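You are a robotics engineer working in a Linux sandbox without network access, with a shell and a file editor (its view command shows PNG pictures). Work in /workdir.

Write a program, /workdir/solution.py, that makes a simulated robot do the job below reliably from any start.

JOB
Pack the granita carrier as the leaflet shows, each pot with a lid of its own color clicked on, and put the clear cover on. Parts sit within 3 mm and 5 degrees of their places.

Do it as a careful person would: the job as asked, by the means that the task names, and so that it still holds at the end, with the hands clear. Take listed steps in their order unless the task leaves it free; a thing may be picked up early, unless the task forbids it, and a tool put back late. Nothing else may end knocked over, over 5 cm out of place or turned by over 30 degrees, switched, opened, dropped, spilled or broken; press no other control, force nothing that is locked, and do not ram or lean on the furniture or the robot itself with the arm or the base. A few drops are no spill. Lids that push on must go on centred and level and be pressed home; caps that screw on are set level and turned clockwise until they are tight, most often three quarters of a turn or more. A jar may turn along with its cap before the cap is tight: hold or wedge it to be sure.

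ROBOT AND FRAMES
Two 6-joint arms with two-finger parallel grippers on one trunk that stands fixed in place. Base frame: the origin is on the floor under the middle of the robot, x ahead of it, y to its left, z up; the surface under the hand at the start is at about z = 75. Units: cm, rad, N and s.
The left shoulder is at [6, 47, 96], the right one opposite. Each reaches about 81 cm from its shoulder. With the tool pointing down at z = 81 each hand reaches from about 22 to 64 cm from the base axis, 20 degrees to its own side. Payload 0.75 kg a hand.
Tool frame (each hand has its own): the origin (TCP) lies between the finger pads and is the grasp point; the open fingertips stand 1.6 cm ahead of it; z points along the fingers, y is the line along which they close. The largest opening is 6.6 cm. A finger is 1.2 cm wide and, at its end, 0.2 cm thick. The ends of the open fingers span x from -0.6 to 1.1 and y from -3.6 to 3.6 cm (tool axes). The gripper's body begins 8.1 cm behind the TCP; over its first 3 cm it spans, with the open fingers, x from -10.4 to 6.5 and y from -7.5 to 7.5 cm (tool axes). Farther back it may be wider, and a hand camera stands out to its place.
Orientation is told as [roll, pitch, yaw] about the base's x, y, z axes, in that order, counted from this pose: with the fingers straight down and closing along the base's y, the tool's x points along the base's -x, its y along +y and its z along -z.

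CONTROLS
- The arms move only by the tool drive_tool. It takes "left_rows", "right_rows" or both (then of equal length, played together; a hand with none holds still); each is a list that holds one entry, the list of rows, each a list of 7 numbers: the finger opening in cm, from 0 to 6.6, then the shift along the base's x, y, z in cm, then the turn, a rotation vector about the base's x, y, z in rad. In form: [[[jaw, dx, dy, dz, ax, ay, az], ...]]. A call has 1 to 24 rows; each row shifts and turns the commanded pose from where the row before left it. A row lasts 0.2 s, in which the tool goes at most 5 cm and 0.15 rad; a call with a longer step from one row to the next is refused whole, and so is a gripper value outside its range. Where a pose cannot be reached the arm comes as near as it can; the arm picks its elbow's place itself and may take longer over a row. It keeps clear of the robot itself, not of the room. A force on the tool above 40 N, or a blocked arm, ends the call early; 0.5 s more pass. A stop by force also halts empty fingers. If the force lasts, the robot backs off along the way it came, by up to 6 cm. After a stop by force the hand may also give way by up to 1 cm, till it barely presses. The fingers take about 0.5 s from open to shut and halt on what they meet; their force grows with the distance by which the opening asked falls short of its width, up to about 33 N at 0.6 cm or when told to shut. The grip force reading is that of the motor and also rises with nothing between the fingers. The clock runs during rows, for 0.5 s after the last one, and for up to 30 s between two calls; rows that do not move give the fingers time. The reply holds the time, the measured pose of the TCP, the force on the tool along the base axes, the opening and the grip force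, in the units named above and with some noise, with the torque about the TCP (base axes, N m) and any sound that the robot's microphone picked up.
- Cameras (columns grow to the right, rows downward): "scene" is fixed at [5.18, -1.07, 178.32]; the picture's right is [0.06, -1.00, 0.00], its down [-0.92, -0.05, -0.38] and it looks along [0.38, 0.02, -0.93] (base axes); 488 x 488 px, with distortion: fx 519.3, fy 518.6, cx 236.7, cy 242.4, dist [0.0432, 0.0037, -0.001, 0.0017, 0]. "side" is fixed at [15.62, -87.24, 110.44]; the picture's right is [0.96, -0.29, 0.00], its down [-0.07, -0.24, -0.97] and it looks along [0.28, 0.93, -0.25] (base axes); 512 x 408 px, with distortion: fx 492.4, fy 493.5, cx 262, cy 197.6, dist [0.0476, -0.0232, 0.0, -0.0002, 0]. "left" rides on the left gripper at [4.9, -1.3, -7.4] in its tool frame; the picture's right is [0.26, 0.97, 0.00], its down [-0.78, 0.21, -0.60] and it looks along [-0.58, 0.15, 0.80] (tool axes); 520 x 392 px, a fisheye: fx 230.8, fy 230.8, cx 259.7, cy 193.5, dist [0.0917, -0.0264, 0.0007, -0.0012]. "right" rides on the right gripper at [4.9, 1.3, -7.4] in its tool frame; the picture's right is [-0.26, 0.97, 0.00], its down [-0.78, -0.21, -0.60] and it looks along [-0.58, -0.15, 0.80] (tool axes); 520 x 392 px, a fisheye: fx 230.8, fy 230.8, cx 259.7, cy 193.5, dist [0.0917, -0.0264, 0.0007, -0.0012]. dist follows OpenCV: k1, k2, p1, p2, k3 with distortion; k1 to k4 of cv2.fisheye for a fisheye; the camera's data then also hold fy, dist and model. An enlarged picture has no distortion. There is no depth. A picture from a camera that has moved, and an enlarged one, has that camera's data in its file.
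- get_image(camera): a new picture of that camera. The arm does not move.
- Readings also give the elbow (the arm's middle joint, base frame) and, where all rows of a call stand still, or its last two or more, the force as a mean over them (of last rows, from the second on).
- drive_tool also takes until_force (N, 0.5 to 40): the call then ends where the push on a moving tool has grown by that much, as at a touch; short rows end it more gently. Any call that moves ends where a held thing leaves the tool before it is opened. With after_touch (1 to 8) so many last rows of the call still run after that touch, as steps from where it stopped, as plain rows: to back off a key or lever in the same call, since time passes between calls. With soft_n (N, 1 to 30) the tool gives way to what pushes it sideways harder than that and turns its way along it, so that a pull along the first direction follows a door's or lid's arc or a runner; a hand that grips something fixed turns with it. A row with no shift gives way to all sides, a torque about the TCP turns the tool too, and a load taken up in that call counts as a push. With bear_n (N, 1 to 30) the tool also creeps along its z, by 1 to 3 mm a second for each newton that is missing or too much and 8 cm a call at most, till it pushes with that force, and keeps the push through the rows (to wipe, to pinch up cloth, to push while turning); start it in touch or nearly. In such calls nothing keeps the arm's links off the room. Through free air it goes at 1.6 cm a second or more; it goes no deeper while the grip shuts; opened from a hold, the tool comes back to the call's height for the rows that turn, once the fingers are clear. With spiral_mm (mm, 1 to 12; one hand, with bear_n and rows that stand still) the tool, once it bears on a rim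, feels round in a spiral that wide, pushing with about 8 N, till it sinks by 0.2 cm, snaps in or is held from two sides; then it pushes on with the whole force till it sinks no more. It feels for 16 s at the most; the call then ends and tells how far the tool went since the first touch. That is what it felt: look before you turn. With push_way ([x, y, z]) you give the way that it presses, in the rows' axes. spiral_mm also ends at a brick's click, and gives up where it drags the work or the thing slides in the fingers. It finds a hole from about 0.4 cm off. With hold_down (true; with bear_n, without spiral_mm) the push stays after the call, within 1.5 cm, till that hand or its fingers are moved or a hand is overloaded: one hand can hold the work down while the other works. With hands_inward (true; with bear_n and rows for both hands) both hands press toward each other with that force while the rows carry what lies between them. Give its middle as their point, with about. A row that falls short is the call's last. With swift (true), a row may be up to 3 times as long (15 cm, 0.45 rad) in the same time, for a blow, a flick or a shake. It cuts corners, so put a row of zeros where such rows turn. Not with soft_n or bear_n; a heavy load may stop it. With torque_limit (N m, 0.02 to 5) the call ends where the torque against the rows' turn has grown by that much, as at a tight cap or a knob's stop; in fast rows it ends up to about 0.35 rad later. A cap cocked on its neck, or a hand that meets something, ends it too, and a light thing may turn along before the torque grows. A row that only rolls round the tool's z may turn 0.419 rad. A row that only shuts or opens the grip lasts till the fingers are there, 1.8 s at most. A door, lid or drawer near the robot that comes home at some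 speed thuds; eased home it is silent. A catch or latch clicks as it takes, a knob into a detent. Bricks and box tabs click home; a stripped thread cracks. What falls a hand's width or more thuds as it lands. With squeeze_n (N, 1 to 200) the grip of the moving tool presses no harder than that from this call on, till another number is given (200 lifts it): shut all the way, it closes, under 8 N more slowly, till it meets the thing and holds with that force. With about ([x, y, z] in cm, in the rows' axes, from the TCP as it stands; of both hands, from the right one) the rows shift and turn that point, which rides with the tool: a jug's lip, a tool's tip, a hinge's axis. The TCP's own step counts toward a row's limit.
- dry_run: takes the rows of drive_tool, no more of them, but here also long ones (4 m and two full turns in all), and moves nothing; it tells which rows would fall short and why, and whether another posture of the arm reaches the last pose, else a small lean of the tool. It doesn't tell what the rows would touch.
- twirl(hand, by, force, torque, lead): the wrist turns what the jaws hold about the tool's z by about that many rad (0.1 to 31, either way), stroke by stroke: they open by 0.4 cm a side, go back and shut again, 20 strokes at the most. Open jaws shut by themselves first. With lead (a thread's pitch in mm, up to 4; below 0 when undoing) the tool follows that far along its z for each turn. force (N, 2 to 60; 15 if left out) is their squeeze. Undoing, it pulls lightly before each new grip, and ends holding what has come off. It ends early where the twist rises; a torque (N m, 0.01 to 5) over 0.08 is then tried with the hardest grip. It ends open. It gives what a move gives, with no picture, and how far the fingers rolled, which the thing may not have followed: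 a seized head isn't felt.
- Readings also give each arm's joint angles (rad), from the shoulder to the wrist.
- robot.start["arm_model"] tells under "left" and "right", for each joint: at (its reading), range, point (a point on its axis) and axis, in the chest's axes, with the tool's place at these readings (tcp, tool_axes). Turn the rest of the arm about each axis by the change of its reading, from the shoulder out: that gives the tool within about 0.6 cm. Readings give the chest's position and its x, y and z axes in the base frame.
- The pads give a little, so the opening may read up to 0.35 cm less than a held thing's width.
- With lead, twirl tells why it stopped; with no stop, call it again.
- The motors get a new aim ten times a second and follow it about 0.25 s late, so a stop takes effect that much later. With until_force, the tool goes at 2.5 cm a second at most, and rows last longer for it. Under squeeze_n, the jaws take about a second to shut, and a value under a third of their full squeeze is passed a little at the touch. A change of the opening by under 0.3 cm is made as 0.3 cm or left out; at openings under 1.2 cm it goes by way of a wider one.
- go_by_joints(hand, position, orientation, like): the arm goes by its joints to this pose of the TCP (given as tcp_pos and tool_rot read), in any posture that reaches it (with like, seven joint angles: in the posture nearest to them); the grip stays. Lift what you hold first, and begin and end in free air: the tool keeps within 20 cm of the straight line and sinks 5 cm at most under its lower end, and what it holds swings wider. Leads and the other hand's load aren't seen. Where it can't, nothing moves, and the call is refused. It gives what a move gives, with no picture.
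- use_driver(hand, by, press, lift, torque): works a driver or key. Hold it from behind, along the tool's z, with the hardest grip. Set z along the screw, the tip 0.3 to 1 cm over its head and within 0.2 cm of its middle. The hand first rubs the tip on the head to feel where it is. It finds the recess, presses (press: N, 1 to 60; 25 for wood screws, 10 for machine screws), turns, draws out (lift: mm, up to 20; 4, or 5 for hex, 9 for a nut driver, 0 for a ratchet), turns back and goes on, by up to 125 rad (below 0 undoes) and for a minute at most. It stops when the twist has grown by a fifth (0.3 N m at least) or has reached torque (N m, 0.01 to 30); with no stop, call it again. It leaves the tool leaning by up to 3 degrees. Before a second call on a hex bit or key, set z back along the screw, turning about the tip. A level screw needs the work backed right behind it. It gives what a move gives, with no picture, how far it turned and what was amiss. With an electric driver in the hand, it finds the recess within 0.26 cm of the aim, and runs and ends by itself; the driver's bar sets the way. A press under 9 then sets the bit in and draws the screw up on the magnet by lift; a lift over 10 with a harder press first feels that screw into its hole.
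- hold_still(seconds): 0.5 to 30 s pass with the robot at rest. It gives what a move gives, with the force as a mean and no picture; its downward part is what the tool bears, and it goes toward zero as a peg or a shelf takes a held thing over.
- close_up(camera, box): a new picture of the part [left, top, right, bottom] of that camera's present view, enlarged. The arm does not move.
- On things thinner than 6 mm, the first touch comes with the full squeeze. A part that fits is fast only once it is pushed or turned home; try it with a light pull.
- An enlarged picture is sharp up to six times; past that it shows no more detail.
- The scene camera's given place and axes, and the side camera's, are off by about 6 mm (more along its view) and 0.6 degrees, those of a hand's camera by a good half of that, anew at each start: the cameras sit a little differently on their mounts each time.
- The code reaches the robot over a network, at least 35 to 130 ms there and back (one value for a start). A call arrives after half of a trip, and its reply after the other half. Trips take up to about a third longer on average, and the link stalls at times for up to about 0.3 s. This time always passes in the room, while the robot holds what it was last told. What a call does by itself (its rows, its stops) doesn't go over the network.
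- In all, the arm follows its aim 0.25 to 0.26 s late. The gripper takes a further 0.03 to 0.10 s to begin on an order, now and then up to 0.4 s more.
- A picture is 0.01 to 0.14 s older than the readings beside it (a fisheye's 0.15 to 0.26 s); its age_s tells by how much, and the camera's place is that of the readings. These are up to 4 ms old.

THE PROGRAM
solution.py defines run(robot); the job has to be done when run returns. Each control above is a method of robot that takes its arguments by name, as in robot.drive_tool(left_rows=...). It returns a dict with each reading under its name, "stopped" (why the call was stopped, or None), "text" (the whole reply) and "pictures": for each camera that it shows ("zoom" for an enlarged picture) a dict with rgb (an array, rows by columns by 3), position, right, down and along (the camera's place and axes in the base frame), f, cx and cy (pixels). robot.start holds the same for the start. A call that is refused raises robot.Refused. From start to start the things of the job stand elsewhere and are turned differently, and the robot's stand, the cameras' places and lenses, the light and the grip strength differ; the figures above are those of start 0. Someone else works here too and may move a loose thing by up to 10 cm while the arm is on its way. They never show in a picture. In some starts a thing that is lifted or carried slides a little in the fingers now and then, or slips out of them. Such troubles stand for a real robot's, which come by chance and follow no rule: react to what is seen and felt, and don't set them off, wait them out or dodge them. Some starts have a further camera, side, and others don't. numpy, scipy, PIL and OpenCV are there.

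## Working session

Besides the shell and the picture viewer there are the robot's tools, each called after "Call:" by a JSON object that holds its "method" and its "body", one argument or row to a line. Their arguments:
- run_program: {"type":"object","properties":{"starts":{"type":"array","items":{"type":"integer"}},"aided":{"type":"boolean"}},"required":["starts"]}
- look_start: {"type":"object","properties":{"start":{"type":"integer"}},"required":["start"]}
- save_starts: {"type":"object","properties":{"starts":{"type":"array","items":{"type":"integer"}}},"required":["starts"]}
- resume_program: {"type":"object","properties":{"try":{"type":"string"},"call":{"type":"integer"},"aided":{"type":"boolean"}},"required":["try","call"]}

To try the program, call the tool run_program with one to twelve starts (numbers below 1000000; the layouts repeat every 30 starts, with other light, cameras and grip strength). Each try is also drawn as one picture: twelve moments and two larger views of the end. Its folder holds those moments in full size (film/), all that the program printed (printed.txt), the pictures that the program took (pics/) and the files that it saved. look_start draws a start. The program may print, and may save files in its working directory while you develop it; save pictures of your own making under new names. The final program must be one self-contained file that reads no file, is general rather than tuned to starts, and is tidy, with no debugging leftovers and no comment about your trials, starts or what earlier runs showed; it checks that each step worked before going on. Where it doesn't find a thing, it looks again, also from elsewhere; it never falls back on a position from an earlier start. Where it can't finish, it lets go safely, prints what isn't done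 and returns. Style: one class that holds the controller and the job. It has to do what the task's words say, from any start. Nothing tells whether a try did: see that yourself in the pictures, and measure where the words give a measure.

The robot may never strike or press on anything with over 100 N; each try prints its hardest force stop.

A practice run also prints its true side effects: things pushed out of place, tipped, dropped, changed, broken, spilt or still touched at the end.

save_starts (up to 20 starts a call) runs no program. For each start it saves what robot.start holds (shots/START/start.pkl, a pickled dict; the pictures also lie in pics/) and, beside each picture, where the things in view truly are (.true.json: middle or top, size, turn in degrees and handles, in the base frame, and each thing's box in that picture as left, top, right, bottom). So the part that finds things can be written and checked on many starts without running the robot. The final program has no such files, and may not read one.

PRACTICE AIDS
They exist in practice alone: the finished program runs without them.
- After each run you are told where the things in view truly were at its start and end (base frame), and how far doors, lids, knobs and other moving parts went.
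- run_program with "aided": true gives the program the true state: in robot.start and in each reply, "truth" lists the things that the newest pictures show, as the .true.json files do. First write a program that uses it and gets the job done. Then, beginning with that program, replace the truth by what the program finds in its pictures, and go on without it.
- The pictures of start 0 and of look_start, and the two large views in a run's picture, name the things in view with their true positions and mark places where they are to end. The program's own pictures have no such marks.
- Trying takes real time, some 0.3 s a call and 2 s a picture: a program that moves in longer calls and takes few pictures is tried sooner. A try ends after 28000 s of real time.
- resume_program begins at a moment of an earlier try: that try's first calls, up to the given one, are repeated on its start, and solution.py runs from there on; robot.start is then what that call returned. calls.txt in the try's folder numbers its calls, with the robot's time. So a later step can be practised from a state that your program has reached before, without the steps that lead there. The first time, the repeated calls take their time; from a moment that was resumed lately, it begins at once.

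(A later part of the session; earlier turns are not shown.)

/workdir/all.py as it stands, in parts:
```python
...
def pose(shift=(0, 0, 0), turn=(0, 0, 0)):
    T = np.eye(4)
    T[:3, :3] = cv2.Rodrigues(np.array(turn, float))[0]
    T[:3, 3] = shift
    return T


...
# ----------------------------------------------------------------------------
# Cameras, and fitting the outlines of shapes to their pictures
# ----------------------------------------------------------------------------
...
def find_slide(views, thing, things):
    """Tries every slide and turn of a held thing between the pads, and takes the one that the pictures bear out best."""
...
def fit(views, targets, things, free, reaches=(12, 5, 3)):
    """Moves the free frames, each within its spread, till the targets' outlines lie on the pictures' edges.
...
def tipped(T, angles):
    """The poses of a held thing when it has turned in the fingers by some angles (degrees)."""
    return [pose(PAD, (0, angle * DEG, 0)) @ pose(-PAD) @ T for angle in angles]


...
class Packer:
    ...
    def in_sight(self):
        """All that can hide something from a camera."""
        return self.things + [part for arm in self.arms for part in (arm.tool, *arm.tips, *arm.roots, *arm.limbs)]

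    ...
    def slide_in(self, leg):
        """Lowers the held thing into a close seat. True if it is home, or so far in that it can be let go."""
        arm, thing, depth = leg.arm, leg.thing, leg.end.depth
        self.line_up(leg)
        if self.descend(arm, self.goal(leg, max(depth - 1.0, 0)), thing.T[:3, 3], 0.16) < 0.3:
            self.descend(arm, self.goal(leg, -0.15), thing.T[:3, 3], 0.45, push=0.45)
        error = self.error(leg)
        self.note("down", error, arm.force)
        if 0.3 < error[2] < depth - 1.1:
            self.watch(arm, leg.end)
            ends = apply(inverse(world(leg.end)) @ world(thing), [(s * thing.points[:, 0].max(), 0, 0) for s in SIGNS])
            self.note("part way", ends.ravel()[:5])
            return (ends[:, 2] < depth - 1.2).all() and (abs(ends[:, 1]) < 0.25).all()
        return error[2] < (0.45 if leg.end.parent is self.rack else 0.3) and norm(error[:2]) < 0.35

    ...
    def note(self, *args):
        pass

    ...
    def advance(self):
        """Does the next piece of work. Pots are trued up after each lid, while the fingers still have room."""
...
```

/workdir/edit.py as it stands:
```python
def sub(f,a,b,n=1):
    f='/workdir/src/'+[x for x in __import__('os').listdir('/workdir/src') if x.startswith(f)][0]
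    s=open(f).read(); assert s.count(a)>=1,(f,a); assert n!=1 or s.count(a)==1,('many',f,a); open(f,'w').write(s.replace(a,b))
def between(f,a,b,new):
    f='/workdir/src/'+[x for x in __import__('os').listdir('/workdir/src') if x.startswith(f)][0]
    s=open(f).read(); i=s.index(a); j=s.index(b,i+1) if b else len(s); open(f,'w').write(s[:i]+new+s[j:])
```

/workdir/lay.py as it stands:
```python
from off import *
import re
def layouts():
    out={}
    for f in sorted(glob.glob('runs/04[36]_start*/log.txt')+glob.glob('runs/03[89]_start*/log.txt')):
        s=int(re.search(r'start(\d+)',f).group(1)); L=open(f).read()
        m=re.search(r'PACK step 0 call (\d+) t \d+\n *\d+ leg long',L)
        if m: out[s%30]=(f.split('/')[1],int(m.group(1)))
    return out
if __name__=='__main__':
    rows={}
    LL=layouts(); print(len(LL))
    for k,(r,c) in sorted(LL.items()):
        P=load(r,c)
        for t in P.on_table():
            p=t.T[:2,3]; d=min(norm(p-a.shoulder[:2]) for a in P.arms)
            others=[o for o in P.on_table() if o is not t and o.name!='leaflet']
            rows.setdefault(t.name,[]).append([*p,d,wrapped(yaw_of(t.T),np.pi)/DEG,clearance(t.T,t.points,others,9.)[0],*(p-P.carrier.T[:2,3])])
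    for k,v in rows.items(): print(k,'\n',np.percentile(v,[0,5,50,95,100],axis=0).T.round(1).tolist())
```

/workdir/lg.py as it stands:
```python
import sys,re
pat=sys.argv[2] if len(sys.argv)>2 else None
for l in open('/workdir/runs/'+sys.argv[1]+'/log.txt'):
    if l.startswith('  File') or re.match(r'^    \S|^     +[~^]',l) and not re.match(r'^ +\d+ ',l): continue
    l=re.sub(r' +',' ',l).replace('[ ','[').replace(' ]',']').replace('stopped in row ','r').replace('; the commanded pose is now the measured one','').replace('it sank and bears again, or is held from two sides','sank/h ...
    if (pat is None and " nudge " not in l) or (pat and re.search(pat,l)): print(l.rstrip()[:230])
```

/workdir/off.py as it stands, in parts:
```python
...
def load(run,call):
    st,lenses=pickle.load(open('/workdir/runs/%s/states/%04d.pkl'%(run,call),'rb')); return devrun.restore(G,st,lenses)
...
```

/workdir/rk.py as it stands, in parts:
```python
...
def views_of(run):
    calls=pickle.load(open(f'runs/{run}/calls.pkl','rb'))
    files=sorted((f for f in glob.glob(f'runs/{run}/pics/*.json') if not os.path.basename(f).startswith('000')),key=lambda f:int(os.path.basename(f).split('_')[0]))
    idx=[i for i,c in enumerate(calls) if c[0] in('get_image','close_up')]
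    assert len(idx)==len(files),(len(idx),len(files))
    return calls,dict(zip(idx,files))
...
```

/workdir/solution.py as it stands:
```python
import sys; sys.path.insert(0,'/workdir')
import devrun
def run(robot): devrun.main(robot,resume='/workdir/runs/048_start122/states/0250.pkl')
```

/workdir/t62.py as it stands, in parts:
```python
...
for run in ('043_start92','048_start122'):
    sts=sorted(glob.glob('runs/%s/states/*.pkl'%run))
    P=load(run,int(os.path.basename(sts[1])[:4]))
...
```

```bash
cd /workdir; cat t52.py rk.py | head -70; for a in "043_start95 195 215" "046_start104 272 290" "048_start115 135 150" "048_start112 905 915"; do set -- $a; python3 lg.py $1 | awk -v a=$2 -v b=$3 '$1>=a && $1<=b' | grep -v side | cut -c1-170; echo; done
```

```text
import pickle,numpy as np,sys
np.set_printoptions(precision=2,suppress=True,linewidth=200)
c=pickle.load(open('runs/%s/calls.pkl'%sys.argv[1],'rb'))
for i in range(int(sys.argv[2])-1,int(sys.argv[3])):
    n,k,r=c[i]; h='left' if 'left_rows' in k else 'right'
    if n=='drive_tool': print(i+1,h[0],len(k[h+'_rows'][0]),np.array(k[h+'_rows'][0]).sum(0)[1:4],r[h+'_tcp_pos'],r[h+'_tool_rot'],r[h+'_contact_force'],r[h+'_gripper_width'],r['stopped'] or '', 'REACH' if 'reach' in r['text'] else '')
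    else: print(i+1,n)
from off import *
def views_of(run):
    calls=pickle.load(open(f'runs/{run}/calls.pkl','rb'))
    files=sorted((f for f in glob.glob(f'runs/{run}/pics/*.json') if not os.path.basename(f).startswith('000')),key=lambda f:int(os.path.basename(f).split('_')[0]))
    idx=[i for i,c in enumerate(calls) if c[0] in('get_image','close_up')]
    assert len(idx)==len(files),(len(idx),len(files))
    return calls,dict(zip(idx,files))
def view_at(P,calls,files,i):
    j=max(k for k in range(i) if 'left_tcp_pos' in calls[k][2]); 
    for a in P.arms: a.fix=np.eye(4)
    P.take_readings(calls[j][2]); name=calls[i][1]['camera']; cam=P.scene if name=='scene' else P.arms[name=='right'].camera
    p=json.load(open(files[i])); p['rgb']=cv2.imread(files[i][:-4]+'png')[:,:,::-1].copy(); v=make_view(p,cam); v.tint=cam.tint; return v
if __name__=='__main__':
    run=sys.argv[1]; calls,files=views_of(run); st=int(sys.argv[2]); P=load(run,st); ims=[]
    for i in [k for k in files if k>=st][:2]:
        v=view_at(P,calls,files,i); ims.append(drawn(v,P.in_sight(),[P.rack]+[t for t in P.things if t.parent is P.rack],2)[:560,200:900])
    sheet(ims,2)
 200 down [0.55 0.74 7.76 0.81 -0.79 -0.23] [-1.6 -0.2 14.3]
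 203 slide [2.02 -0.18 -1.89 -0.23 -1.54 -0.31] [2.37]
 203 obs [32, 33, 34] share [0.47 0.85] n [27 872] fix [0.91 0.11 0.47 0.01 0.06 0.04] short [-0.09 -0.18 -0.16 0.06 0.18 -0.28] carri [-0.02 0.05 -0. -0. 0. 0.01] w 0.29
 203 part way [-5.45 0.07 0.34 6.04 -0.06]
 207 obs [] share [0.93] n [544] fix [0.7 0.39 -0.03 -0.1 0.08 -0.12] carri [-0.01 0.04 -0. -0. 0. -0.01] w 0.97
 208 RESULT [-1.45 1.68 18.2 9.6 -0.89 -0.42] [11.4 9.5 2.3 -1.1 7.5 7.1 8.8 9.6 16.1 18.2]
 208 show [35, 36, 37]

 272 gripped [-0.06 -0.06 -0.09] 1.72
 278 slide [-1.11 -1.97 -5.4 -1.47 -0.14 -1.71] [4.51]
 278 obs [49, 50, 51] share [0.5 0.91] n [100 1051] fix [-0.33 0.38 -0.76 -0.06 -0.05 0.14] freez [-0.72 0.24 -0.13 -0.34 0.21 0.86] carri [-0.01 -0.02 -0. 0. -0. 0.03] w
 282 slide [-0.56 0.83 -11.13 0.87 1.38 -0.01] [12.07]
 282 obs [52, 53, 54] share [0.99 0.91] n [202 985] fix [0.91 0.84 -0.87 -0.11 0.17 -0.06] freez [-0.36 0.14 -0.22 0.37 -0.59 0.19] carri [-0.05 0. -0. 0. -0. -0.01] w 1.
 284 aligned [-0.48 0.28 35.09 0.12 0.16 -0.22]

 135 gripped [-0.02 -0.04 -0.03] 0.29
 141 slide [-3.26 -0.31 -2.12 -0.57 5.31 -0.33] [4.44]
 141 obs [15, 16, 17] share [0.53 0.89] n [71 931] fix [0.34 0.08 0.35 0.14 -0.2 -0.13] short [-0.1 -0.11 0.28 -0.21 0.13 -0.14] carri [-0.07 0.02 0. -0. 0. -0.] w 0.29
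 145 slide [-2.08 0.14 -6.53 0.7 7.91 0.18] [10.54]
 145 obs [18, 19, 20] share [0.94 0.9] n [119 981] fix [0.64 0.41 0.03 0.06 -0.09 -0.12] short [-0.38 -0.02 0.19 0.05 -0.03 -0.15] carri [-0.08 0. -0. -0. 0. 0.] w 0.29
 149 aligned [0.22 0.27 33.83 -0.33 0.4 0.12]

 907 slide [-0.22 -0.07 0.35 -0.24 0.29 -0.03] [5.76]
 907 obs [157, 158] share [0.69 0.74] n [74 269] fix [-0.28 0.81 -0.35 0.13 0.01 0.25] cover [-0.08 0.19 0.18 0.42 -0.06 -0.44] carri [0.03 -0.01 -0. 0. -0. -0.] w 1.36
 913 aligned [0.14 -0.52 11.99 -0.24 0.42 0.05]
```

```bash
cd /workdir; cat > e71.py <<'E'
from edit import *
between('j_','        believed = thing.T\n        for thing.T in tipped','        thing.T = max(outcomes, key=lambda outcome: outcome[0])[1]\n        self.note("slide"','''        believed = thing.T
        slid = [believed @ pose(shift) for shift in ((0, 0, -1.2), (1.2, 0, 0), (-1.2, 0, 0))]
        for thing.T in tipped(believed, (0, 12, -12, 24, -24)) + slid:
            find_slide(views, thing, self.in_sight())
            result = fit(views, [thing], self.in_sight(), [(thing, play)], (6,))
            outcomes.append((result.share[0] * np.sqrt(result.found[0]) * (1 if outcomes else 1.15), thing.T))
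            if result.share[0] > 0.76 and len(outcomes) == 1:
                break
''')
E
python3 e71.py; cat > replay.py <<'E'
"""replays recorded replies from a saved state up to a call, with the present sources"""
from off import *
from rk import views_of
class Stop(BaseException): pass
class Fake:
    class Refused(Exception): pass
    def __init__(s,run,first,last): s.calls,s.files=views_of(run); s.i=first; s.last=last
    def __getattr__(s,n):
        def call(**k):
            if s.i>=s.last: raise Stop()
            name,_,r=s.calls[s.i]
            if name!=n: print('diverged at',s.i,name,n); raise Stop()
            r=dict(r)
            if s.i in s.files:
                f=s.files[s.i]; p=json.load(open(f)); p['rgb']=cv2.imread(f[:-4]+'png')[:,:,::-1].copy(); r['pictures']={'zoom' if n=='close_up' else k['camera']:p}
            s.i+=1; return r
        return call
def replay(run,last,tags=('slide',),first=None):
    sts=[int(os.path.basename(f)[:4]) for f in sorted(glob.glob('runs/%s/states/*.pkl'%run))]
    first=max(c for c in sts if c<last) if first is None else first
    P=load(run,first); P.robot=R=Fake(run,first,last); U=np.array([10,10,10,57.3,57.3,57.3])
    P.note=lambda *a: print(run,R.i,*[x*U if getattr(x,'shape',0)==(6,) else x for x in a]) if a[0] in tags else None
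    try: P.advance()
    except Stop: pass
    except Failed as e: print('FAILED',e)
    return P
if __name__=='__main__':
    for a in sys.argv[1:]:
        run,c=a.split(':'); t=time.process_time(); replay(run,int(c)); print(' cpu %.0f'%(time.process_time()-t))
E
timeout 560 python3 replay.py 048_start109:357 048_start111:189 048_start112:907 048_start115:141 046_start104:278 043_start95:203
```

```text
048_start109 357 slide [ -5.09  -1.05 -13.46  -1.73   3.22  -0.91] [2.88 7.11 3.3  3.57 3.75 6.47 3.3  4.32]
 cpu 26
048_start111 189 slide [ -2.83  -0.25 -17.71  -0.78   6.26   0.07] [ 6.62 14.45  1.68  9.08  1.26 14.57  4.86  5.62]
 cpu 21
048_start112 904 slide [ 3.67  0.55  0.33  1.09 -2.25 -0.93] [7.84]
048_start112 907 slide [-5.56 -0.62 -2.   -0.08  4.28 -1.23] [6.63 6.92 4.87 2.28 3.09 5.03 5.78 2.54]
 cpu 12
048_start115 141 slide [-5.59 -0.39 -8.44  0.15 13.41 -0.38] [5.1  9.74 1.66 9.84 0.79 8.75 2.14 4.22]
 cpu 14
046_start104 278 slide [ -1.62  -0.95 -17.13  -0.56   0.97  -0.85] [ 5.19 12.74  1.08  2.34  1.   13.39  3.57  4.18]
 cpu 19
043_start95 177 slide [-1.03 -0.8  -0.36  0.23  0.19 -1.07] [9.29]
043_start95 181 slide [ 0.22 -0.21 -0.36  0.05 -0.17 -0.15] [9.52]
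043_start95 203 slide [  4.78   0.43   8.71  -0.47 -15.4    0.51] [2.72 2.66 7.95 1.84 7.53 1.3  1.16 2.79]
 cpu 17
```

```bash
cd /workdir; python3 - <<'E'
from edit import *
sub('j_','(1 if outcomes else 1.15)','(1 if outcomes else 1.35)')
sub('j_','self.note("part way", ends.ravel()[:5])','self.note("part way", ends[0], ends[1])')
E
grep -h -B3 "part way" runs/04[368]_start*/log.txt | grep -v "side\|obs\|^--" | sed 's/  */ /g' | cut -c1-100 | paste - - | head -50; grep -c "part way" runs/04[368]_start*/log.txt | grep -v ":0" | tr '\n' ' '
```

```text
 197 slide [ 2.21 -0.13 2.82 -0.1 -5.18 -0.12] [7.36]	 197 part way [-5.57 -0.02 1.76 5.87 0.05]
 201 slide [ 2.93 0.3 4.87 1.02 -8.79 0.11] [8.26]	 201 part way [-5.51 -0.13 1.13 5.84 -0.2 ]
 203 slide [ 2.02 -0.18 -1.89 -0.23 -1.54 -0.31] [2.37]	 203 part way [-5.45 0.07 0.34 6.04 -0.06]
 193 slide [ 3.26 0.37 6.4 -0.29 -9.76 0.24] [7.87]	 193 part way [-5.48 0.04 0.94 5.84 0.23]
 270 slide [ 6.4 0.51 7. -0.18 -13.27 0.95] [4.91]	 270 part way [-4.98 0. 0.14 6.13 0.17]
 113 slide [ 2.35 0.59 7.91 0.38 -8.21 0.38] [12.86]	 113 part way [-8.28 0.02 -0.08 8.93 0.06]
 139 slide [ 2.98 0.4 8.5 0.24 -10.04 0.27] [13.53]	 139 part way [-8.27 0.05 -0.09 8.94 0.17]
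 259 slide [ 3.38 -0.25 4.98 -0.26 -9.35 -0.14] [8.06]	 259 part way [-5.46 0.07 1.01 5.88 0.14]
 203 slide [ 2.76 0.13 4.21 0.4 -7.88 0.06] [8.72]	 203 part way [-5.52 -0.04 1.25 5.85 -0.12]
 117 slide [ 3.09 -0.09 8.01 0.02 -9.38 -0.04] [12.82]	 117 part way [ 8.29 0.06 -0.12 -8.92 0.09]
 137 slide [ -4.82 1.65 -11.05 1.1 11.51 3.51] [4.24]	 137 part way [ 8.81 0.57 1.95 -8.33 -0.8 ]
 162 slide [-4.18 -0.1 -3.6 -0.18 7.06 -0.12] [6.47]	 162 part way [ 8.95 -0.15 2.62 -8.42 0.06]
runs/043_start85/log.txt:1 runs/043_start87/log.txt:1 runs/043_start95/log.txt:1 runs/046_start100/log.txt:1 runs/046_start103/log.txt:1 runs/048_start111/log.txt:3 runs/048_start112/log.txt:1 runs/048_start116/log.txt:1 runs/048_start122/log.txt:2 
```

```bash
cd /workdir; cat > t64.py <<'E'
import re,glob,numpy as np
np.set_printoptions(precision=1,suppress=True,linewidth=200)
vec=lambda l:[np.array(v.split(),float) for v in re.findall(r'\[([^]]*)\]',l)]
rows=[]
for f in sorted(glob.glob('runs/04[0-8]_start*/log.txt')):
    if 'start122' in f: continue
    L=open(f).read().split('\n'); name=''; cur=None
    for i,l in enumerate(L):
        if 'seek carrier' in l: yaw=np.radians(float(l.split()[-1]))
        m=re.match(r' *\d+ leg (.*?) (left|right) (\S+)',l)
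        if m: name,hand,lean=m.groups(); at=vec(l)[0]
        if 'divider' not in name or at[2]>76.1: continue
        if ' aligned ' in l:
            e=vec(l)[0]; a=yaw+(np.pi/2 if name[0]=='s' else 0); u=np.array([np.cos(a),np.sin(a)]); u*=np.sign(u@(at[:2]-[6,47 if hand=='left' else -47])); n=np.array([-u[1],u[0]])
            p=e[:3].copy(); H=57.5 if name[0]=='s' else 87.5; cur=dict(n=n,u=u,H=H,e=e,p=p,at=None)
        elif cur and ' nudge ' in l:
            if cur['p'][2]>29.5: cur['p']=cur['p']+vec(l)[2]
        elif cur and ' down ' in l:
            z=vec(l)[0][2]; c=cur; lat=c['p'][:2]@c['n']; yw=np.radians(c['e'][5])*c['H']; s=1 if hand=='left' else -1
            rows.append((z>3.5,name[0],hand[0],float(lean),s*lat,s*yw,s*(lat+yw),c['p'][:2]@c['u'],f.split('/')[1][-3:])); cur=None
for r in rows:
    if r[0]: print(r[1:4],np.array(r[4:8]),r[8])
ok=np.array([r[4:8] for r in rows if not r[0]]); print(len(ok),ok.mean(0),ok.std(0)); print(np.percentile(ok[:,2],[2,10,25,50,75,90,98]))
E
python3 t64.py
```

```text
('s', 'r', 30.0) [-0.7 -0.1 -0.8  0.2] t85
('s', 'l', 30.0) [ 0.2 -0.2 -0.1 -0.2] t87
('s', 'r', 7.5) [ 0.1  0.2  0.3 -0.4] t95
('s', 'r', 7.5) [ 0.1  0.1  0.2 -0.4] 100
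('s', 'r', 7.5) [-0.1 -0.3 -0.4  0.8] 100
('s', 'r', 15.0) [-0.   0.2  0.2  1.1] 103
('l', 'l', 22.5) [ 1.3  0.2  1.4 -0. ] 111
('l', 'l', 22.5) [ 0.5  0.3  0.9 -0.7] 111
('s', 'r', 22.5) [-1.1  0.1 -1.   0.6] 111
('s', 'l', 22.5) [-0.6  0.4 -0.2  0.5] 112
('s', 'l', 22.5) [ 1.5 -0.   1.4 -0.1] 112
('l', 'r', 22.5) [0.4 0.9 1.3 0.5] 116
('l', 'r', 22.5) [0.8 0.3 1.2 1. ] 116
107 [ 0.1  0.   0.2 -0.2] [0.6 0.3 0.7 0.4]
[-1.2 -0.8 -0.4  0.3  0.7  1.1  1.4]
```

```bash
cd /workdir; cp stub.py solution.py; cat solution.py; pkill -f kin.py; grep -c OK k2.txt; grep BAD k2.txt
```

```text
import sys; sys.path.insert(0,'/workdir')
import devrun
def run(robot): devrun.main(robot)
26
```

Call:
{"method": "run_program", "body": {
  "starts": [152,120,123,124,125,126,127,128,129,130,131,132]
}}

```text
start 152: the program ran to its end; ended at 1885 s after 1177 calls; force stops 0; side effects: none; picture: runs/050_start152/film.png
truly, at the start (base frame, cm): carrier base middle [58.5, -5.8, 77.1], turned -85.0 degrees; long divider middle [44.7, -3.6, 77.8], turned -89.0 degrees; short divider middle [39.8, 3.0, 77.8], turned -89.0 degrees; freezer pack middle [30.7, -35.8, 78.1], turned -89.0 degrees; short divider middle [39.9, -10.2, 77.8], turned -89.0 degrees; freezer pack middle [61.3, -25.2, 78.1], turned 3.0 degrees; spoon packet middle [38.1, -33.0, 77.8], turned 101.0 degrees; granita pot middle [55.7, 25.9, 77.7], turned -106.0 degrees; granita pot middle [65.7, 15.5, 77.7], turned -20.0 degrees; granita pot middle [73.1, 38.0, 77.7], turned 8.0 degrees; granita pot middle [56.0, 17.1, 77.7], turned -110.0 degrees; granita pot middle [53.4, 32.9, 77.7], turned -90.0 degrees; granita pot middle [72.1, 28.8, 77.7], turned -106.0 degrees; carrier cover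 middle [63.0, -36.3, 79.3], turned 0.0 degrees; pot lid middle [44.1, 37.1, 75.8], turned 44.0 degrees; pot lid middle [34.5, 17.2, 75.8], turned -88.0 degrees
truly, at the end (base frame, cm): carrier base middle [54.8, -10.1, 77.1], turned -84.0 degrees; long divider middle [53.7, -10.2, 77.6], turned -84.0 degrees; short divider middle [53.4, -7.2, 77.6], turned -174.0 degrees; freezer pack middle [54.8, -20.3, 79.1], turned -175.0 degrees; short divider middle [53.9, -13.2, 77.6], turned -175.0 degrees; freezer pack middle [52.8, 0.0, 79.1], turned 5.0 degrees; spoon packet middle [60.9, -9.5, 78.8], turned 96.0 degrees; granita pot middle [50.8, -10.4, 78.7], turned 170.0 degrees; granita pot middle [51.4, -16.5, 78.7], turned 155.0 degrees; granita pot middle [50.1, -4.6, 78.7], turned -125.0 degrees; granita pot middle [57.4, -15.9, 78.7], turned 56.0 degrees; granita pot middle [56.1, -4.0, 78.7], turned -158.0 degrees; granita pot middle [56.7, -9.7, 78.7], turned 158.0 degrees; carrier cover middle [54.9, -10.0, 82.5], turned 96.0 degrees; pot lid middle [56.1, -4.0, 81.7], turned -41.0 degrees; pot lid middle [51.4, -16.5, 81.7], turned 168.0 degrees

start 120: the program ran to its end; ended at 1483 s after 978 calls; force stops 0; side effects: none; picture: runs/050_start120/film.png
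truly, at the start (base frame, cm): carrier base middle [52.5, -5.1, 77.1], turned -99.0 degrees; long divider middle [38.1, -2.7, 77.8], turned -92.0 degrees; short divider middle [33.5, 4.1, 77.8], turned -92.0 degrees; freezer pack middle [40.1, -21.9, 78.1], turned -3.0 degrees; short divider middle [33.1, -9.1, 77.8], turned -92.0 degrees; freezer pack middle [55.3, -22.1, 78.1], turned -1.0 degrees; spoon packet middle [28.3, -17.0, 77.8], turned -97.0 degrees; granita pot middle [49.7, 24.2, 77.7], turned -93.0 degrees; granita pot middle [62.3, 16.7, 77.7], turned 164.0 degrees; granita pot middle [53.9, 38.8, 77.7], turned -65.0 degrees; granita pot middle [52.1, 17.1, 77.7], turned -83.0 degrees; granita pot middle [56.8, 26.6, 77.7], turned 162.0 degrees; granita pot middle [70.5, 21.2, 77.7], turned 48.0 degrees; carrier cover middle [44.7, -34.5, 79.3], turned -2.0 degrees; pot lid middle [42.4, 39.1, 75.8], turned -5.0 degrees; pot lid middle [30.5, 17.9, 75.8], turned -89.0 degrees
truly, at the end (base frame, cm): carrier base middle [52.5, -5.2, 77.1], turned -99.0 degrees; long divider middle [51.4, -4.9, 77.6], turned -99.0 degrees; short divider middle [50.9, -8.0, 77.6], turned 171.0 degrees; freezer pack middle [53.2, 5.0, 79.1], turned 171.0 degrees; short divider middle [51.9, -2.0, 77.6], turned -9.0 degrees; freezer pack middle [49.8, -15.0, 79.1], turned -9.0 degrees; spoon packet middle [58.4, -6.2, 78.8], turned 81.0 degrees; granita pot middle [55.4, 0.5, 78.7], turned 40.0 degrees; granita pot middle [54.5, -5.5, 78.7], turned 113.0 degrees; granita pot middle [49.5, 1.6, 78.7], turned -103.0 degrees; granita pot middle [53.5, -11.5, 78.7], turned 116.0 degrees; granita pot middle [48.4, -4.5, 78.7], turned 171.0 degrees; granita pot middle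 [47.4, -10.4, 78.7], turned -20.0 degrees; carrier cover middle [52.6, -5.1, 82.5], turned -100.0 degrees; pot lid middle [48.4, -4.5, 81.7], turned 28.0 degrees; pot lid middle [54.5, -5.5, 81.7], turned -129.0 degrees

start 123: the program ran to its end; ended at 1337 s after 901 calls; force stops 0; side effects: none; picture: runs/050_start123/film.png
truly, at the start (base frame, cm): carrier base middle [54.4, 1.9, 77.1], turned -93.0 degrees; long divider middle [35.9, 1.1, 77.8], turned -101.0 degrees; short divider middle [32.4, 8.5, 77.8], turned -101.0 degrees; freezer pack middle [42.7, -16.5, 78.1], turned 15.0 degrees; short divider middle [29.9, -4.5, 77.8], turned -101.0 degrees; freezer pack middle [57.2, -14.9, 78.1], turned -10.0 degrees; spoon packet middle [29.5, -33.7, 77.8], turned 105.0 degrees; granita pot middle [47.7, 29.9, 77.7], turned -105.0 degrees; granita pot middle [60.6, 19.6, 77.7], turned -109.0 degrees; granita pot middle [74.7, 28.6, 77.7], turned 130.0 degrees; granita pot middle [52.9, 21.1, 77.7], turned -105.0 degrees; granita pot middle [55.7, 40.8, 77.7], turned -54.0 degrees; granita pot middle [56.3, 31.7, 77.7], turned 102.0 degrees; carrier cover middle [50.2, -29.5, 79.3], turned 1.0 degrees; pot lid middle [47.9, 39.7, 75.8], turned -86.0 degrees; pot lid middle [29.9, 20.9, 75.8], turned 101.0 degrees
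truly, at the end (base frame, cm): carrier base middle [54.4, 1.9, 77.1], turned -93.0 degrees; long divider middle [53.4, 2.0, 77.6], turned -93.0 degrees; short divider middle [53.2, -1.0, 77.6], turned -3.0 degrees; freezer pack middle [53.8, 12.2, 79.1], turned 177.0 degrees; short divider middle [53.5, 4.9, 77.6], turned -3.0 degrees; freezer pack middle [52.9, -8.1, 79.1], turned -3.0 degrees; spoon packet middle [60.5, 1.7, 78.8], turned -93.0 degrees; granita pot middle [50.5, 2.3, 78.7], turned -77.0 degrees; granita pot middle [56.4, 1.9, 78.7], turned -92.0 degrees; granita pot middle [50.7, 8.2, 78.7], turned 57.0 degrees; granita pot middle [56.1, -4.2, 78.7], turned -168.0 degrees; granita pot middle [56.7, 7.9, 78.7], turned -73.0 degrees; granita pot middle [50.0, -3.9, 78.7], turned 110.0 degrees; carrier cover middle [54.6, 2.0, 82.5], turned 87.0 degrees; pot lid middle [56.7, 7.9, 81.7], turned -88.0 degrees; pot lid middle [56.4, 1.9, 81.7], turned -171.0 degrees

start 124: the program ran to its end; ended at 1887 s after 1207 calls; force stops 0; side effects: none; picture: runs/050_start124/film.png
truly, at the start (base frame, cm): carrier base middle [59.7, -7.9, 77.1], turned -95.0 degrees; long divider middle [41.9, -8.0, 77.8], turned -90.0 degrees; short divider middle [37.1, -1.4, 77.8], turned -90.0 degrees; freezer pack middle [50.5, -28.0, 78.1], turned 14.0 degrees; short divider middle [37.1, -14.6, 77.8], turned -90.0 degrees; freezer pack middle [32.2, -22.9, 78.1], turned -101.0 degrees; spoon packet middle [33.7, -44.3, 77.8], turned -83.0 degrees; granita pot middle [55.7, 20.8, 77.7], turned -123.0 degrees; granita pot middle [65.9, 10.8, 77.7], turned 11.0 degrees; granita pot middle [71.4, 34.9, 77.7], turned 95.0 degrees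; granita pot middle [53.4, 10.3, 77.7], turned -63.0 degrees; granita pot middle [54.3, 28.0, 77.7], turned -89.0 degrees; granita pot middle [64.5, 25.3, 77.7], turned 63.0 degrees; carrier cover middle [51.8, -43.2, 79.3], turned -2.0 degrees; pot lid middle [73.3, 24.3, 75.8], turned 178.0 degrees; pot lid middle [35.3, 11.3, 75.8], turned -105.0 degrees
truly, at the end (base frame, cm): carrier base middle [59.7, -7.9, 77.1], turned -95.0 degrees; long divider middle [58.7, -7.8, 77.6], turned -95.0 degrees; short divider middle [58.4, -10.7, 77.6], turned 175.0 degrees; freezer pack middle [58.0, -17.9, 79.1], turned -5.0 degrees; short divider middle [58.9, -4.8, 77.6], turned 175.0 degrees; freezer pack middle [59.5, 2.3, 79.1], turned -4.0 degrees; spoon packet middle [65.8, -8.4, 78.8], turned -95.0 degrees; granita pot middle [62.1, -2.1, 78.7], turned -79.0 degrees; granita pot middle [55.2, -13.6, 78.7], turned 26.0 degrees; granita pot middle [56.1, -1.7, 78.7], turned 90.0 degrees; granita pot middle [61.2, -14.1, 78.7], turned -17.0 degrees; granita pot middle [55.7, -7.7, 78.7], turned -175.0 degrees; granita pot middle [61.6, -8.1, 78.7], turned 48.0 degrees; carrier cover middle [59.8, -8.0, 82.5], turned 85.0 degrees; pot lid middle [55.7, -7.7, 81.7], turned -98.0 degrees; pot lid middle [61.6, -8.1, 81.7], turned -141.0 degrees

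start 125: the program ran to its end; ended at 1648 s after 1026 calls; force stops 0; side effects: none; picture: runs/050_start125/film.png
truly, at the start (base frame, cm): carrier base middle [51.3, -13.9, 77.1], turned -79.0 degrees; long divider middle [36.9, -13.0, 77.8], turned -90.0 degrees; short divider middle [32.1, -6.4, 77.8], turned -90.0 degrees; freezer pack middle [40.1, -31.5, 78.1], turned 172.0 degrees; short divider middle [32.1, -19.6, 77.8], turned -90.0 degrees; freezer pack middle [54.7, -30.8, 78.1], turned -5.0 degrees; spoon packet middle [33.5, -42.5, 77.8], turned 92.0 degrees; granita pot middle [60.7, 30.4, 77.7], turned -150.0 degrees; granita pot middle [59.3, 12.1, 77.7], turned 84.0 degrees; granita pot middle [74.6, 20.4, 77.7], turned -102.0 degrees; granita pot middle [49.7, 9.8, 77.7], turned -168.0 degrees; granita pot middle [50.1, 28.3, 77.7], turned -87.0 degrees; granita pot middle [61.3, 22.6, 77.7], turned -68.0 degrees; carrier cover middle [49.5, -43.9, 79.3], turned -1.0 degrees; pot lid middle [49.0, 18.3, 75.8], turned 6.0 degrees; pot lid middle [29.7, 6.0, 75.8], turned 142.0 degrees
truly, at the end (base frame, cm): carrier base middle [51.3, -13.8, 77.1], turned -79.0 degrees; long divider middle [50.3, -14.0, 77.6], turned -79.0 degrees; short divider middle [50.8, -17.0, 77.6], turned -169.0 degrees; freezer pack middle [48.5, -3.9, 79.1], turned -169.0 degrees; short divider middle [49.7, -11.0, 77.6], turned -169.0 degrees; freezer pack middle [52.3, -24.0, 79.1], turned 11.0 degrees; spoon packet middle [57.3, -12.8, 78.8], turned -79.0 degrees; granita pot middle [52.0, -7.7, 78.7], turned -169.0 degrees; granita pot middle [53.2, -13.6, 78.7], turned 35.0 degrees; granita pot middle [46.2, -8.7, 78.7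], turned -42.0 degrees; granita pot middle [54.4, -19.4, 78.7], turned 112.0 degrees; granita pot middle [47.3, -14.7, 78.7], turned 154.0 degrees; granita pot middle [48.3, -20.6, 78.7], turned -140.0 degrees; carrier cover middle [51.4, -13.8, 82.5], turned 101.0 degrees; pot lid middle [52.0, -7.7, 81.7], turned -32.0 degrees; pot lid middle [48.3, -20.6, 81.7], turned 32.0 degrees

start 126: the program ran to its end; ended at 1583 s after 1022 calls; force stops 0; side effects: none; picture: runs/050_start126/film.png
truly, at the start (base frame, cm): carrier base middle [54.7, -14.0, 77.1], turned -87.0 degrees; long divider middle [33.6, -8.2, 77.8], turned -88.0 degrees; short divider middle [28.6, -1.8, 77.8], turned -88.0 degrees; freezer pack middle [37.3, -29.0, 78.1], turned -1.0 degrees; short divider middle [29.0, -15.0, 77.8], turned -88.0 degrees; freezer pack middle [56.1, -31.0, 78.1], turned -14.0 degrees; spoon packet middle [31.1, -46.8, 77.8], turned 115.0 degrees; granita pot middle [67.3, 13.1, 77.7], turned -149.0 degrees; granita pot middle [58.5, 7.4, 77.7], turned -121.0 degrees; granita pot middle [64.7, 27.0, 77.7], turned -116.0 degrees; granita pot middle [49.6, 4.3, 77.7], turned 139.0 degrees; granita pot middle [53.0, 27.8, 77.7], turned 26.0 degrees; granita pot middle [58.2, 14.9, 77.7], turned -94.0 degrees; carrier cover middle [49.5, -44.0, 79.3], turned 3.0 degrees; pot lid middle [48.3, 12.8, 75.8], turned -116.0 degrees; pot lid middle [38.4, 25.9, 75.8], turned -81.0 degrees
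truly, at the end (base frame, cm): carrier base middle [54.7, -14.0, 77.1], turned -87.0 degrees; long divider middle [53.6, -14.0, 77.6], turned -87.0 degrees; short divider middle [53.8, -17.0, 77.6], turned -177.0 degrees; freezer pack middle [54.2, -24.2, 79.1], turned 3.0 degrees; short divider middle [53.5, -11.0, 77.6], turned -177.0 degrees; freezer pack middle [53.3, -3.8, 79.1], turned 4.0 degrees; spoon packet middle [60.7, -13.7, 78.8], turned -87.0 degrees; granita pot middle [56.3, -8.0, 78.7], turned -166.0 degrees; granita pot middle [56.6, -14.0, 78.7], turned -123.0 degrees; granita pot middle [50.3, -8.2, 78.7], turned -163.0 degrees; granita pot middle [56.9, -19.9, 78.7], turned 91.0 degrees; granita pot middle [50.6, -14.2, 78.7], turned 29.0 degrees; granita pot middle [50.9, -20.2, 78.7], turned 118.0 degrees; carrier cover middle [54.8, -13.9, 82.5], turned 93.0 degrees; pot lid middle [56.3, -8.0, 81.7], turned -103.0 degrees; pot lid middle [56.6, -14.0, 81.7], turned -169.0 degrees

start 127: the program ran to its end; ended at 219 s after 100 calls; force stops 0; side effects: none; picture: runs/050_start127/film.png
truly, at the start (base frame, cm): carrier base middle [49.0, -15.4, 77.1], turned -91.0 degrees; long divider middle [36.9, -13.0, 77.8], turned -90.0 degrees; short divider middle [32.1, -6.4, 77.8], turned -90.0 degrees; freezer pack middle [27.3, -19.7, 78.1], turned 84.0 degrees; short divider middle [32.1, -19.6, 77.8], turned -90.0 degrees; freezer pack middle [54.2, -32.8, 78.1], turned -2.0 degrees; spoon packet middle [39.6, -32.6, 77.8], turned -9.0 degrees; granita pot middle [50.2, 13.7, 77.7], turned -115.0 degrees; granita pot middle [58.7, 6.9, 77.7], turned -127.0 degrees; granita pot middle [76.4, 25.3,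 77.7], turned 163.0 degrees; granita pot middle [48.8, 5.4, 77.7], turned -88.0 degrees; granita pot middle [47.8, 23.8, 77.7], turned -79.0 degrees; granita pot middle [67.0, 13.1, 77.7], turned 63.0 degrees; carrier cover middle [42.7, -46.7, 79.3], turned 4.0 degrees; pot lid middle [40.5, 23.5, 75.8], turned -90.0 degrees; pot lid middle [32.8, 6.2, 75.8], turned -103.0 degrees
truly, at the end (base frame, cm): carrier base middle [49.0, -15.4, 77.1], turned -91.0 degrees; long divider middle [36.9, -13.0, 77.8], turned -90.0 degrees; short divider middle [32.1, -6.4, 77.8], turned -90.0 degrees; freezer pack middle [27.3, -19.7, 78.1], turned 84.0 degrees; short divider middle [32.1, -19.6, 77.8], turned -90.0 degrees; freezer pack middle [54.2, -32.8, 78.1], turned -2.0 degrees; spoon packet middle [39.6, -32.6, 77.8], turned -9.0 degrees; granita pot middle [50.2, 13.7, 77.7], turned -115.0 degrees; granita pot middle [58.7, 6.9, 77.7], turned -127.0 degrees; granita pot middle [76.4, 25.3, 77.7], turned 163.0 degrees; granita pot middle [48.8, 5.4, 77.7], turned -88.0 degrees; granita pot middle [47.8, 23.8, 77.7], turned -79.0 degrees; granita pot middle [67.0, 13.1, 77.7], turned 63.0 degrees; carrier cover middle [42.7, -46.7, 79.3], turned 4.0 degrees; pot lid middle [40.5, 23.5, 75.8], turned -90.0 degrees; pot lid middle [32.8, 6.2, 75.8], turned -103.0 degrees
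Gave up: no hand can bring the long divider to its place. Not packed: long divider, short divider, short divider, freezer pack, freezer pack, spoon packet, green pot, red pot, red pot, yellow pot, yellow pot, green pot, green lid, red lid, red lid, yellow lid, yellow lid, green lid, cover.

start 128: the program ran to its end; ended at 1496 s after 947 calls; force stops 2, the hardest at 40 N; side effects: none; picture: runs/050_start128/film.png
truly, at the start (base frame, cm): carrier base middle [52.2, 2.2, 77.1], turned -93.0 degrees; long divider middle [39.4, -0.8, 77.8], turned -90.0 degrees; short divider middle [34.6, 5.8, 77.8], turned -90.0 degrees; freezer pack middle [34.2, -18.1, 78.1], turned 173.0 degrees; short divider middle [34.6, -7.4, 77.8], turned -90.0 degrees; freezer pack middle [56.6, -15.2, 78.1], turned -13.0 degrees; spoon packet middle [28.7, -30.5, 77.8], turned -95.0 degrees; granita pot middle [64.5, 43.9, 77.7], turned -135.0 degrees; granita pot middle [60.0, 21.2, 77.7], turned -86.0 degrees; granita pot middle [68.3, 31.2, 77.7], turned -10.0 degrees; granita pot middle [50.9, 20.1, 77.7], turned -92.0 degrees; granita pot middle [56.0, 42.6, 77.7], turned -90.0 degrees; granita pot middle [48.0, 31.9, 77.7], turned 84.0 degrees; carrier cover middle [52.2, -30.5, 79.3], turned -4.0 degrees; pot lid middle [41.0, 35.6, 75.8], turned -92.0 degrees; pot lid middle [31.7, 19.7, 75.8], turned -77.0 degrees
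truly, at the end (base frame, cm): carrier base middle [51.9, 2.6, 77.1], turned -92.0 degrees; long divider middle [50.9, 2.6, 77.6], turned -92.0 degrees; short divider middle [51.0, 5.6, 77.6], turned -2.0 degrees; freezer pack middle [51.4, 12.8, 79.1], turned -2.0 degrees; short divider middle [50.8, -0.4, 77.6], turned -2.0 degrees; freezer pack middle [50.5, -7.6, 79.1], turned -2.0 degrees; spoon packet middle [58.0, 2.4, 78.8], turned 88.0 degrees; granita pot middle [54.0, 8.6, 78.7], turned 152.0 degrees; granita pot middle [53.9, 2.7, 78.7], turned -79.0 degrees; granita pot middle [53.7, -3.5, 78.7], turned -23.0 degrees; granita pot middle [48.1, 8.8, 78.7], turned -115.0 degrees; granita pot middle [47.8, 2.8, 78.7], turned -92.0 degrees; granita pot middle [47.6, -3.1, 78.7], turned 101.0 degrees; carrier cover middle [52.0, 2.7, 82.5], turned 88.0 degrees; pot lid middle [47.8, 2.8, 81.7], turned -54.0 degrees; pot lid middle [53.9, 2.7, 81.7], turned -11.0 degrees

start 129: the program ran to its end; ended at 1670 s after 1106 calls; force stops 0; side effects: none; picture: runs/050_start129/film.png
truly, at the start (base frame, cm): carrier base middle [53.9, -14.9, 77.1], turned -99.0 degrees; long divider middle [36.3, -14.8, 77.8], turned -91.0 degrees; short divider middle [31.7, -8.1, 77.8], turned -91.0 degrees; freezer pack middle [38.6, -33.7, 78.1], turned 5.0 degrees; short divider middle [31.4, -21.3, 77.8], turned -91.0 degrees; freezer pack middle [53.8, -33.9, 78.1], turned 4.0 degrees; spoon packet middle [27.3, -39.2, 77.8], turned 92.0 degrees; granita pot middle [49.1, 20.0, 77.7], turned 156.0 degrees; granita pot middle [57.9, 8.5, 77.7], turned -176.0 degrees; granita pot middle [57.2, 18.1, 77.7], turned -96.0 degrees;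 granita pot middle [49.6, 5.1, 77.7], turned -37.0 degrees; granita pot middle [56.7, 25.1, 77.7], turned -87.0 degrees; granita pot middle [65.1, 22.8, 77.7], turned -54.0 degrees; carrier cover middle [47.6, -46.3, 79.3], turned -6.0 degrees; pot lid middle [41.0, 22.4, 75.8], turned -92.0 degrees; pot lid middle [33.3, 4.1, 75.8], turned -94.0 degrees
truly, at the end (base frame, cm): carrier base middle [53.9, -14.9, 77.1], turned -99.0 degrees; long divider middle [52.9, -14.7, 77.6], turned -99.0 degrees; short divider middle [52.4, -17.7, 77.6], turned 171.0 degrees; freezer pack middle [54.5, -4.6, 79.1], turned 171.0 degrees; short divider middle [53.3, -11.8, 77.6], turned -9.0 degrees; freezer pack middle [51.4, -24.8, 79.1], turned -9.0 degrees; spoon packet middle [59.9, -15.8, 78.8], turned 81.0 degrees; granita pot middle [49.9, -14.3, 78.7], turned 116.0 degrees; granita pot middle [49.0, -20.2, 78.7], turned 75.0 degrees; granita pot middle [50.7, -8.4, 78.7], turned -113.0 degrees; granita pot middle [54.9, -21.1, 78.7], turned -105.0 degrees; granita pot middle [56.5, -9.2, 78.7], turned -108.0 degrees; granita pot middle [55.7, -15.2, 78.7], turned -107.0 degrees; carrier cover middle [54.0, -14.8, 82.5], turned 81.0 degrees; pot lid middle [49.9, -14.3, 81.7], turned -141.0 degrees; pot lid middle [55.7, -15.2, 81.7], turned -104.0 degrees

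start 130: the program ran to its end; ended at 1535 s after 959 calls; force stops 0; side effects: none; picture: runs/050_start130/film.png
truly, at the start (base frame, cm): carrier base middle [52.7, -13.8, 77.1], turned -82.0 degrees; long divider middle [38.3, -14.3, 77.8], turned -89.0 degrees; short divider middle [33.4, -7.7, 77.8], turned -89.0 degrees; freezer pack middle [41.9, -33.2, 78.1], turned 3.0 degrees; short divider middle [33.6, -20.9, 77.8], turned -89.0 degrees; freezer pack middle [54.7, -31.9, 78.1], turned -15.0 degrees; spoon packet middle [29.0, -39.5, 77.8], turned -78.0 degrees; granita pot middle [42.3, 6.9, 77.7], turned 30.0 degrees; granita pot middle [61.9, 4.9, 77.7], turned -77.0 degrees; granita pot middle [71.5, 11.4, 77.7], turned 96.0 degrees; granita pot middle [50.6, 5.7, 77.7], turned -73.0 degrees; granita pot middle [68.5, 27.4, 77.7], turned 130.0 degrees; granita pot middle [60.9, 16.1, 77.7], turned 92.0 degrees; carrier cover middle [49.1, -46.2, 79.3], turned 1.0 degrees; pot lid middle [42.9, 25.7, 75.8], turned 111.0 degrees; pot lid middle [34.5, 3.7, 75.8], turned -91.0 degrees
truly, at the end (base frame, cm): carrier base middle [52.7, -13.8, 77.1], turned -82.0 degrees; long divider middle [51.6, -13.9, 77.6], turned -82.0 degrees; short divider middle [52.0, -16.8, 77.6], turned -172.0 degrees; freezer pack middle [53.1, -24.0, 79.1], turned 7.0 degrees; short divider middle [51.3, -10.9, 77.6], turned -172.0 degrees; freezer pack middle [50.5, -3.7, 79.1], turned 8.0 degrees; spoon packet middle [58.7, -13.1, 78.8], turned -82.0 degrees; granita pot middle [48.7, -14.2, 78.7], turned -63.0 degrees; granita pot middle [54.6, -13.5, 78.7], turned 160.0 degrees; granita pot middle [47.9, -8.3, 78.7], turned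 33.0 degrees; granita pot middle [55.4, -19.4, 78.7], turned -123.0 degrees; granita pot middle [53.9, -7.5, 78.7], turned 167.0 degrees; granita pot middle [49.4, -20.2, 78.7], turned -90.0 degrees; carrier cover middle [52.8, -13.7, 82.5], turned 97.0 degrees; pot lid middle [53.9, -7.5, 81.7], turned 118.0 degrees; pot lid middle [49.4, -20.2, 81.7], turned 162.0 degrees

start 131: the program ran to its end; ended at 1351 s after 895 calls; force stops 0; side effects: none; picture: runs/050_start131/film.png
truly, at the start (base frame, cm): carrier base middle [51.8, -2.0, 77.1], turned -96.0 degrees; long divider middle [36.8, -1.8, 77.8], turned -89.0 degrees; short divider middle [31.9, 4.7, 77.8], turned -89.0 degrees; freezer pack middle [40.7, -23.5, 78.1], turned 15.0 degrees; short divider middle [32.1, -8.5, 77.8], turned -89.0 degrees; freezer pack middle [58.9, -22.8, 78.1], turned 21.0 degrees; spoon packet middle [29.2, -39.0, 77.8], turned 87.0 degrees; granita pot middle [50.4, 27.8, 77.7], turned -103.0 degrees; granita pot middle [59.8, 17.6, 77.7], turned -115.0 degrees; granita pot middle [57.7, 37.9, 77.7], turned 44.0 degrees; granita pot middle [51.2, 16.5, 77.7], turned -77.0 degrees; granita pot middle [49.9, 34.5, 77.7], turned -2.0 degrees; granita pot middle [62.2, 28.9, 77.7], turned -104.0 degrees; carrier cover middle [45.7, -37.1, 79.3], turned -2.0 degrees; pot lid middle [43.2, 38.9, 75.8], turned -90.0 degrees; pot lid middle [31.7, 16.5, 75.8], turned -79.0 degrees
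truly, at the end (base frame, cm): carrier base middle [51.8, -2.0, 77.1], turned -96.0 degrees; long divider middle [50.7, -1.9, 77.6], turned -96.0 degrees; short divider middle [50.5, -4.8, 77.6], turned 174.0 degrees; freezer pack middle [51.8, 8.3, 79.1], turned 174.0 degrees; short divider middle [51.0, 1.1, 77.6], turned -6.0 degrees; freezer pack middle [49.8, -12.0, 79.1], turned -6.0 degrees; spoon packet middle [57.7, -2.6, 78.8], turned 84.0 degrees; granita pot middle [54.3, 3.7, 78.7], turned -109.0 degrees; granita pot middle [47.1, -7.6, 78.7], turned 81.0 degrees; granita pot middle [53.2, -8.2, 78.7], turned 78.0 degrees; granita pot middle [48.3, 4.4, 78.7], turned -112.0 degrees; granita pot middle [47.7, -1.5, 78.7], turned 21.0 degrees; granita pot middle [53.7, -2.2, 78.7], turned 180.0 degrees; carrier cover middle [51.9, -1.9, 82.5], turned -96.0 degrees; pot lid middle [47.7, -1.5, 81.7], turned -67.0 degrees; pot lid middle [53.7, -2.2, 81.7], turned -14.0 degrees

start 132: the program ran to its end; ended at 1629 s after 999 calls; force stops 0; side effects: none; picture: runs/050_start132/film.png
truly, at the start (base frame, cm): carrier base middle [56.5, -3.8, 77.1], turned -86.0 degrees; long divider middle [37.6, -5.4, 77.8], turned -90.0 degrees; short divider middle [32.8, 1.2, 77.8], turned -90.0 degrees; freezer pack middle [48.8, -21.9, 78.1], turned -155.0 degrees; short divider middle [32.7, -12.0, 77.8], turned -90.0 degrees; freezer pack middle [66.2, -22.1, 78.1], turned -24.0 degrees; spoon packet middle [34.7, -36.7, 77.8], turned 109.0 degrees; granita pot middle [53.3, 25.2, 77.7], turned -113.0 degrees; granita pot middle [65.2, 14.7, 77.7], turned 24.0 degrees; granita pot middle [66.6, 39.5, 77.7], turned -120.0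 degrees; granita pot middle [56.5, 15.6, 77.7], turned -99.0 degrees; granita pot middle [57.7, 35.9, 77.7], turned -110.0 degrees; granita pot middle [73.9, 27.6, 77.7], turned -169.0 degrees; carrier cover middle [51.7, -36.1, 79.3], turned 0.0 degrees; pot lid middle [49.6, 34.9, 75.8], turned -73.0 degrees; pot lid middle [34.9, 14.5, 75.8], turned -95.0 degrees
truly, at the end (base frame, cm): carrier base middle [56.5, -3.8, 77.1], turned -86.0 degrees; long divider middle [55.4, -3.9, 77.6], turned -86.0 degrees; short divider middle [55.7, -6.9, 77.6], turned -176.0 degrees; freezer pack middle [56.3, -14.0, 79.1], turned -176.0 degrees; short divider middle [55.2, -0.9, 77.6], turned -176.0 degrees; freezer pack middle [54.9, 6.2, 79.1], turned -176.0 degrees; spoon packet middle [62.6, -3.5, 78.8], turned -86.0 degrees; granita pot middle [58.0, 2.2, 78.7], turned -120.0 degrees; granita pot middle [52.9, -10.2, 78.7], turned 50.0 degrees; granita pot middle [51.9, 1.9, 78.7], turned -168.0 degrees; granita pot middle [58.8, -9.8, 78.7], turned -55.0 degrees; granita pot middle [52.6, -4.2, 78.7], turned -85.0 degrees; granita pot middle [58.4, -3.8, 78.7], turned 160.0 degrees; carrier cover middle [56.6, -3.8, 82.5], turned 94.0 degrees; pot lid middle [52.6, -4.2, 81.7], turned -30.0 degrees; pot lid middle [52.9, -10.2, 81.7], turned -100.0 degrees
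```

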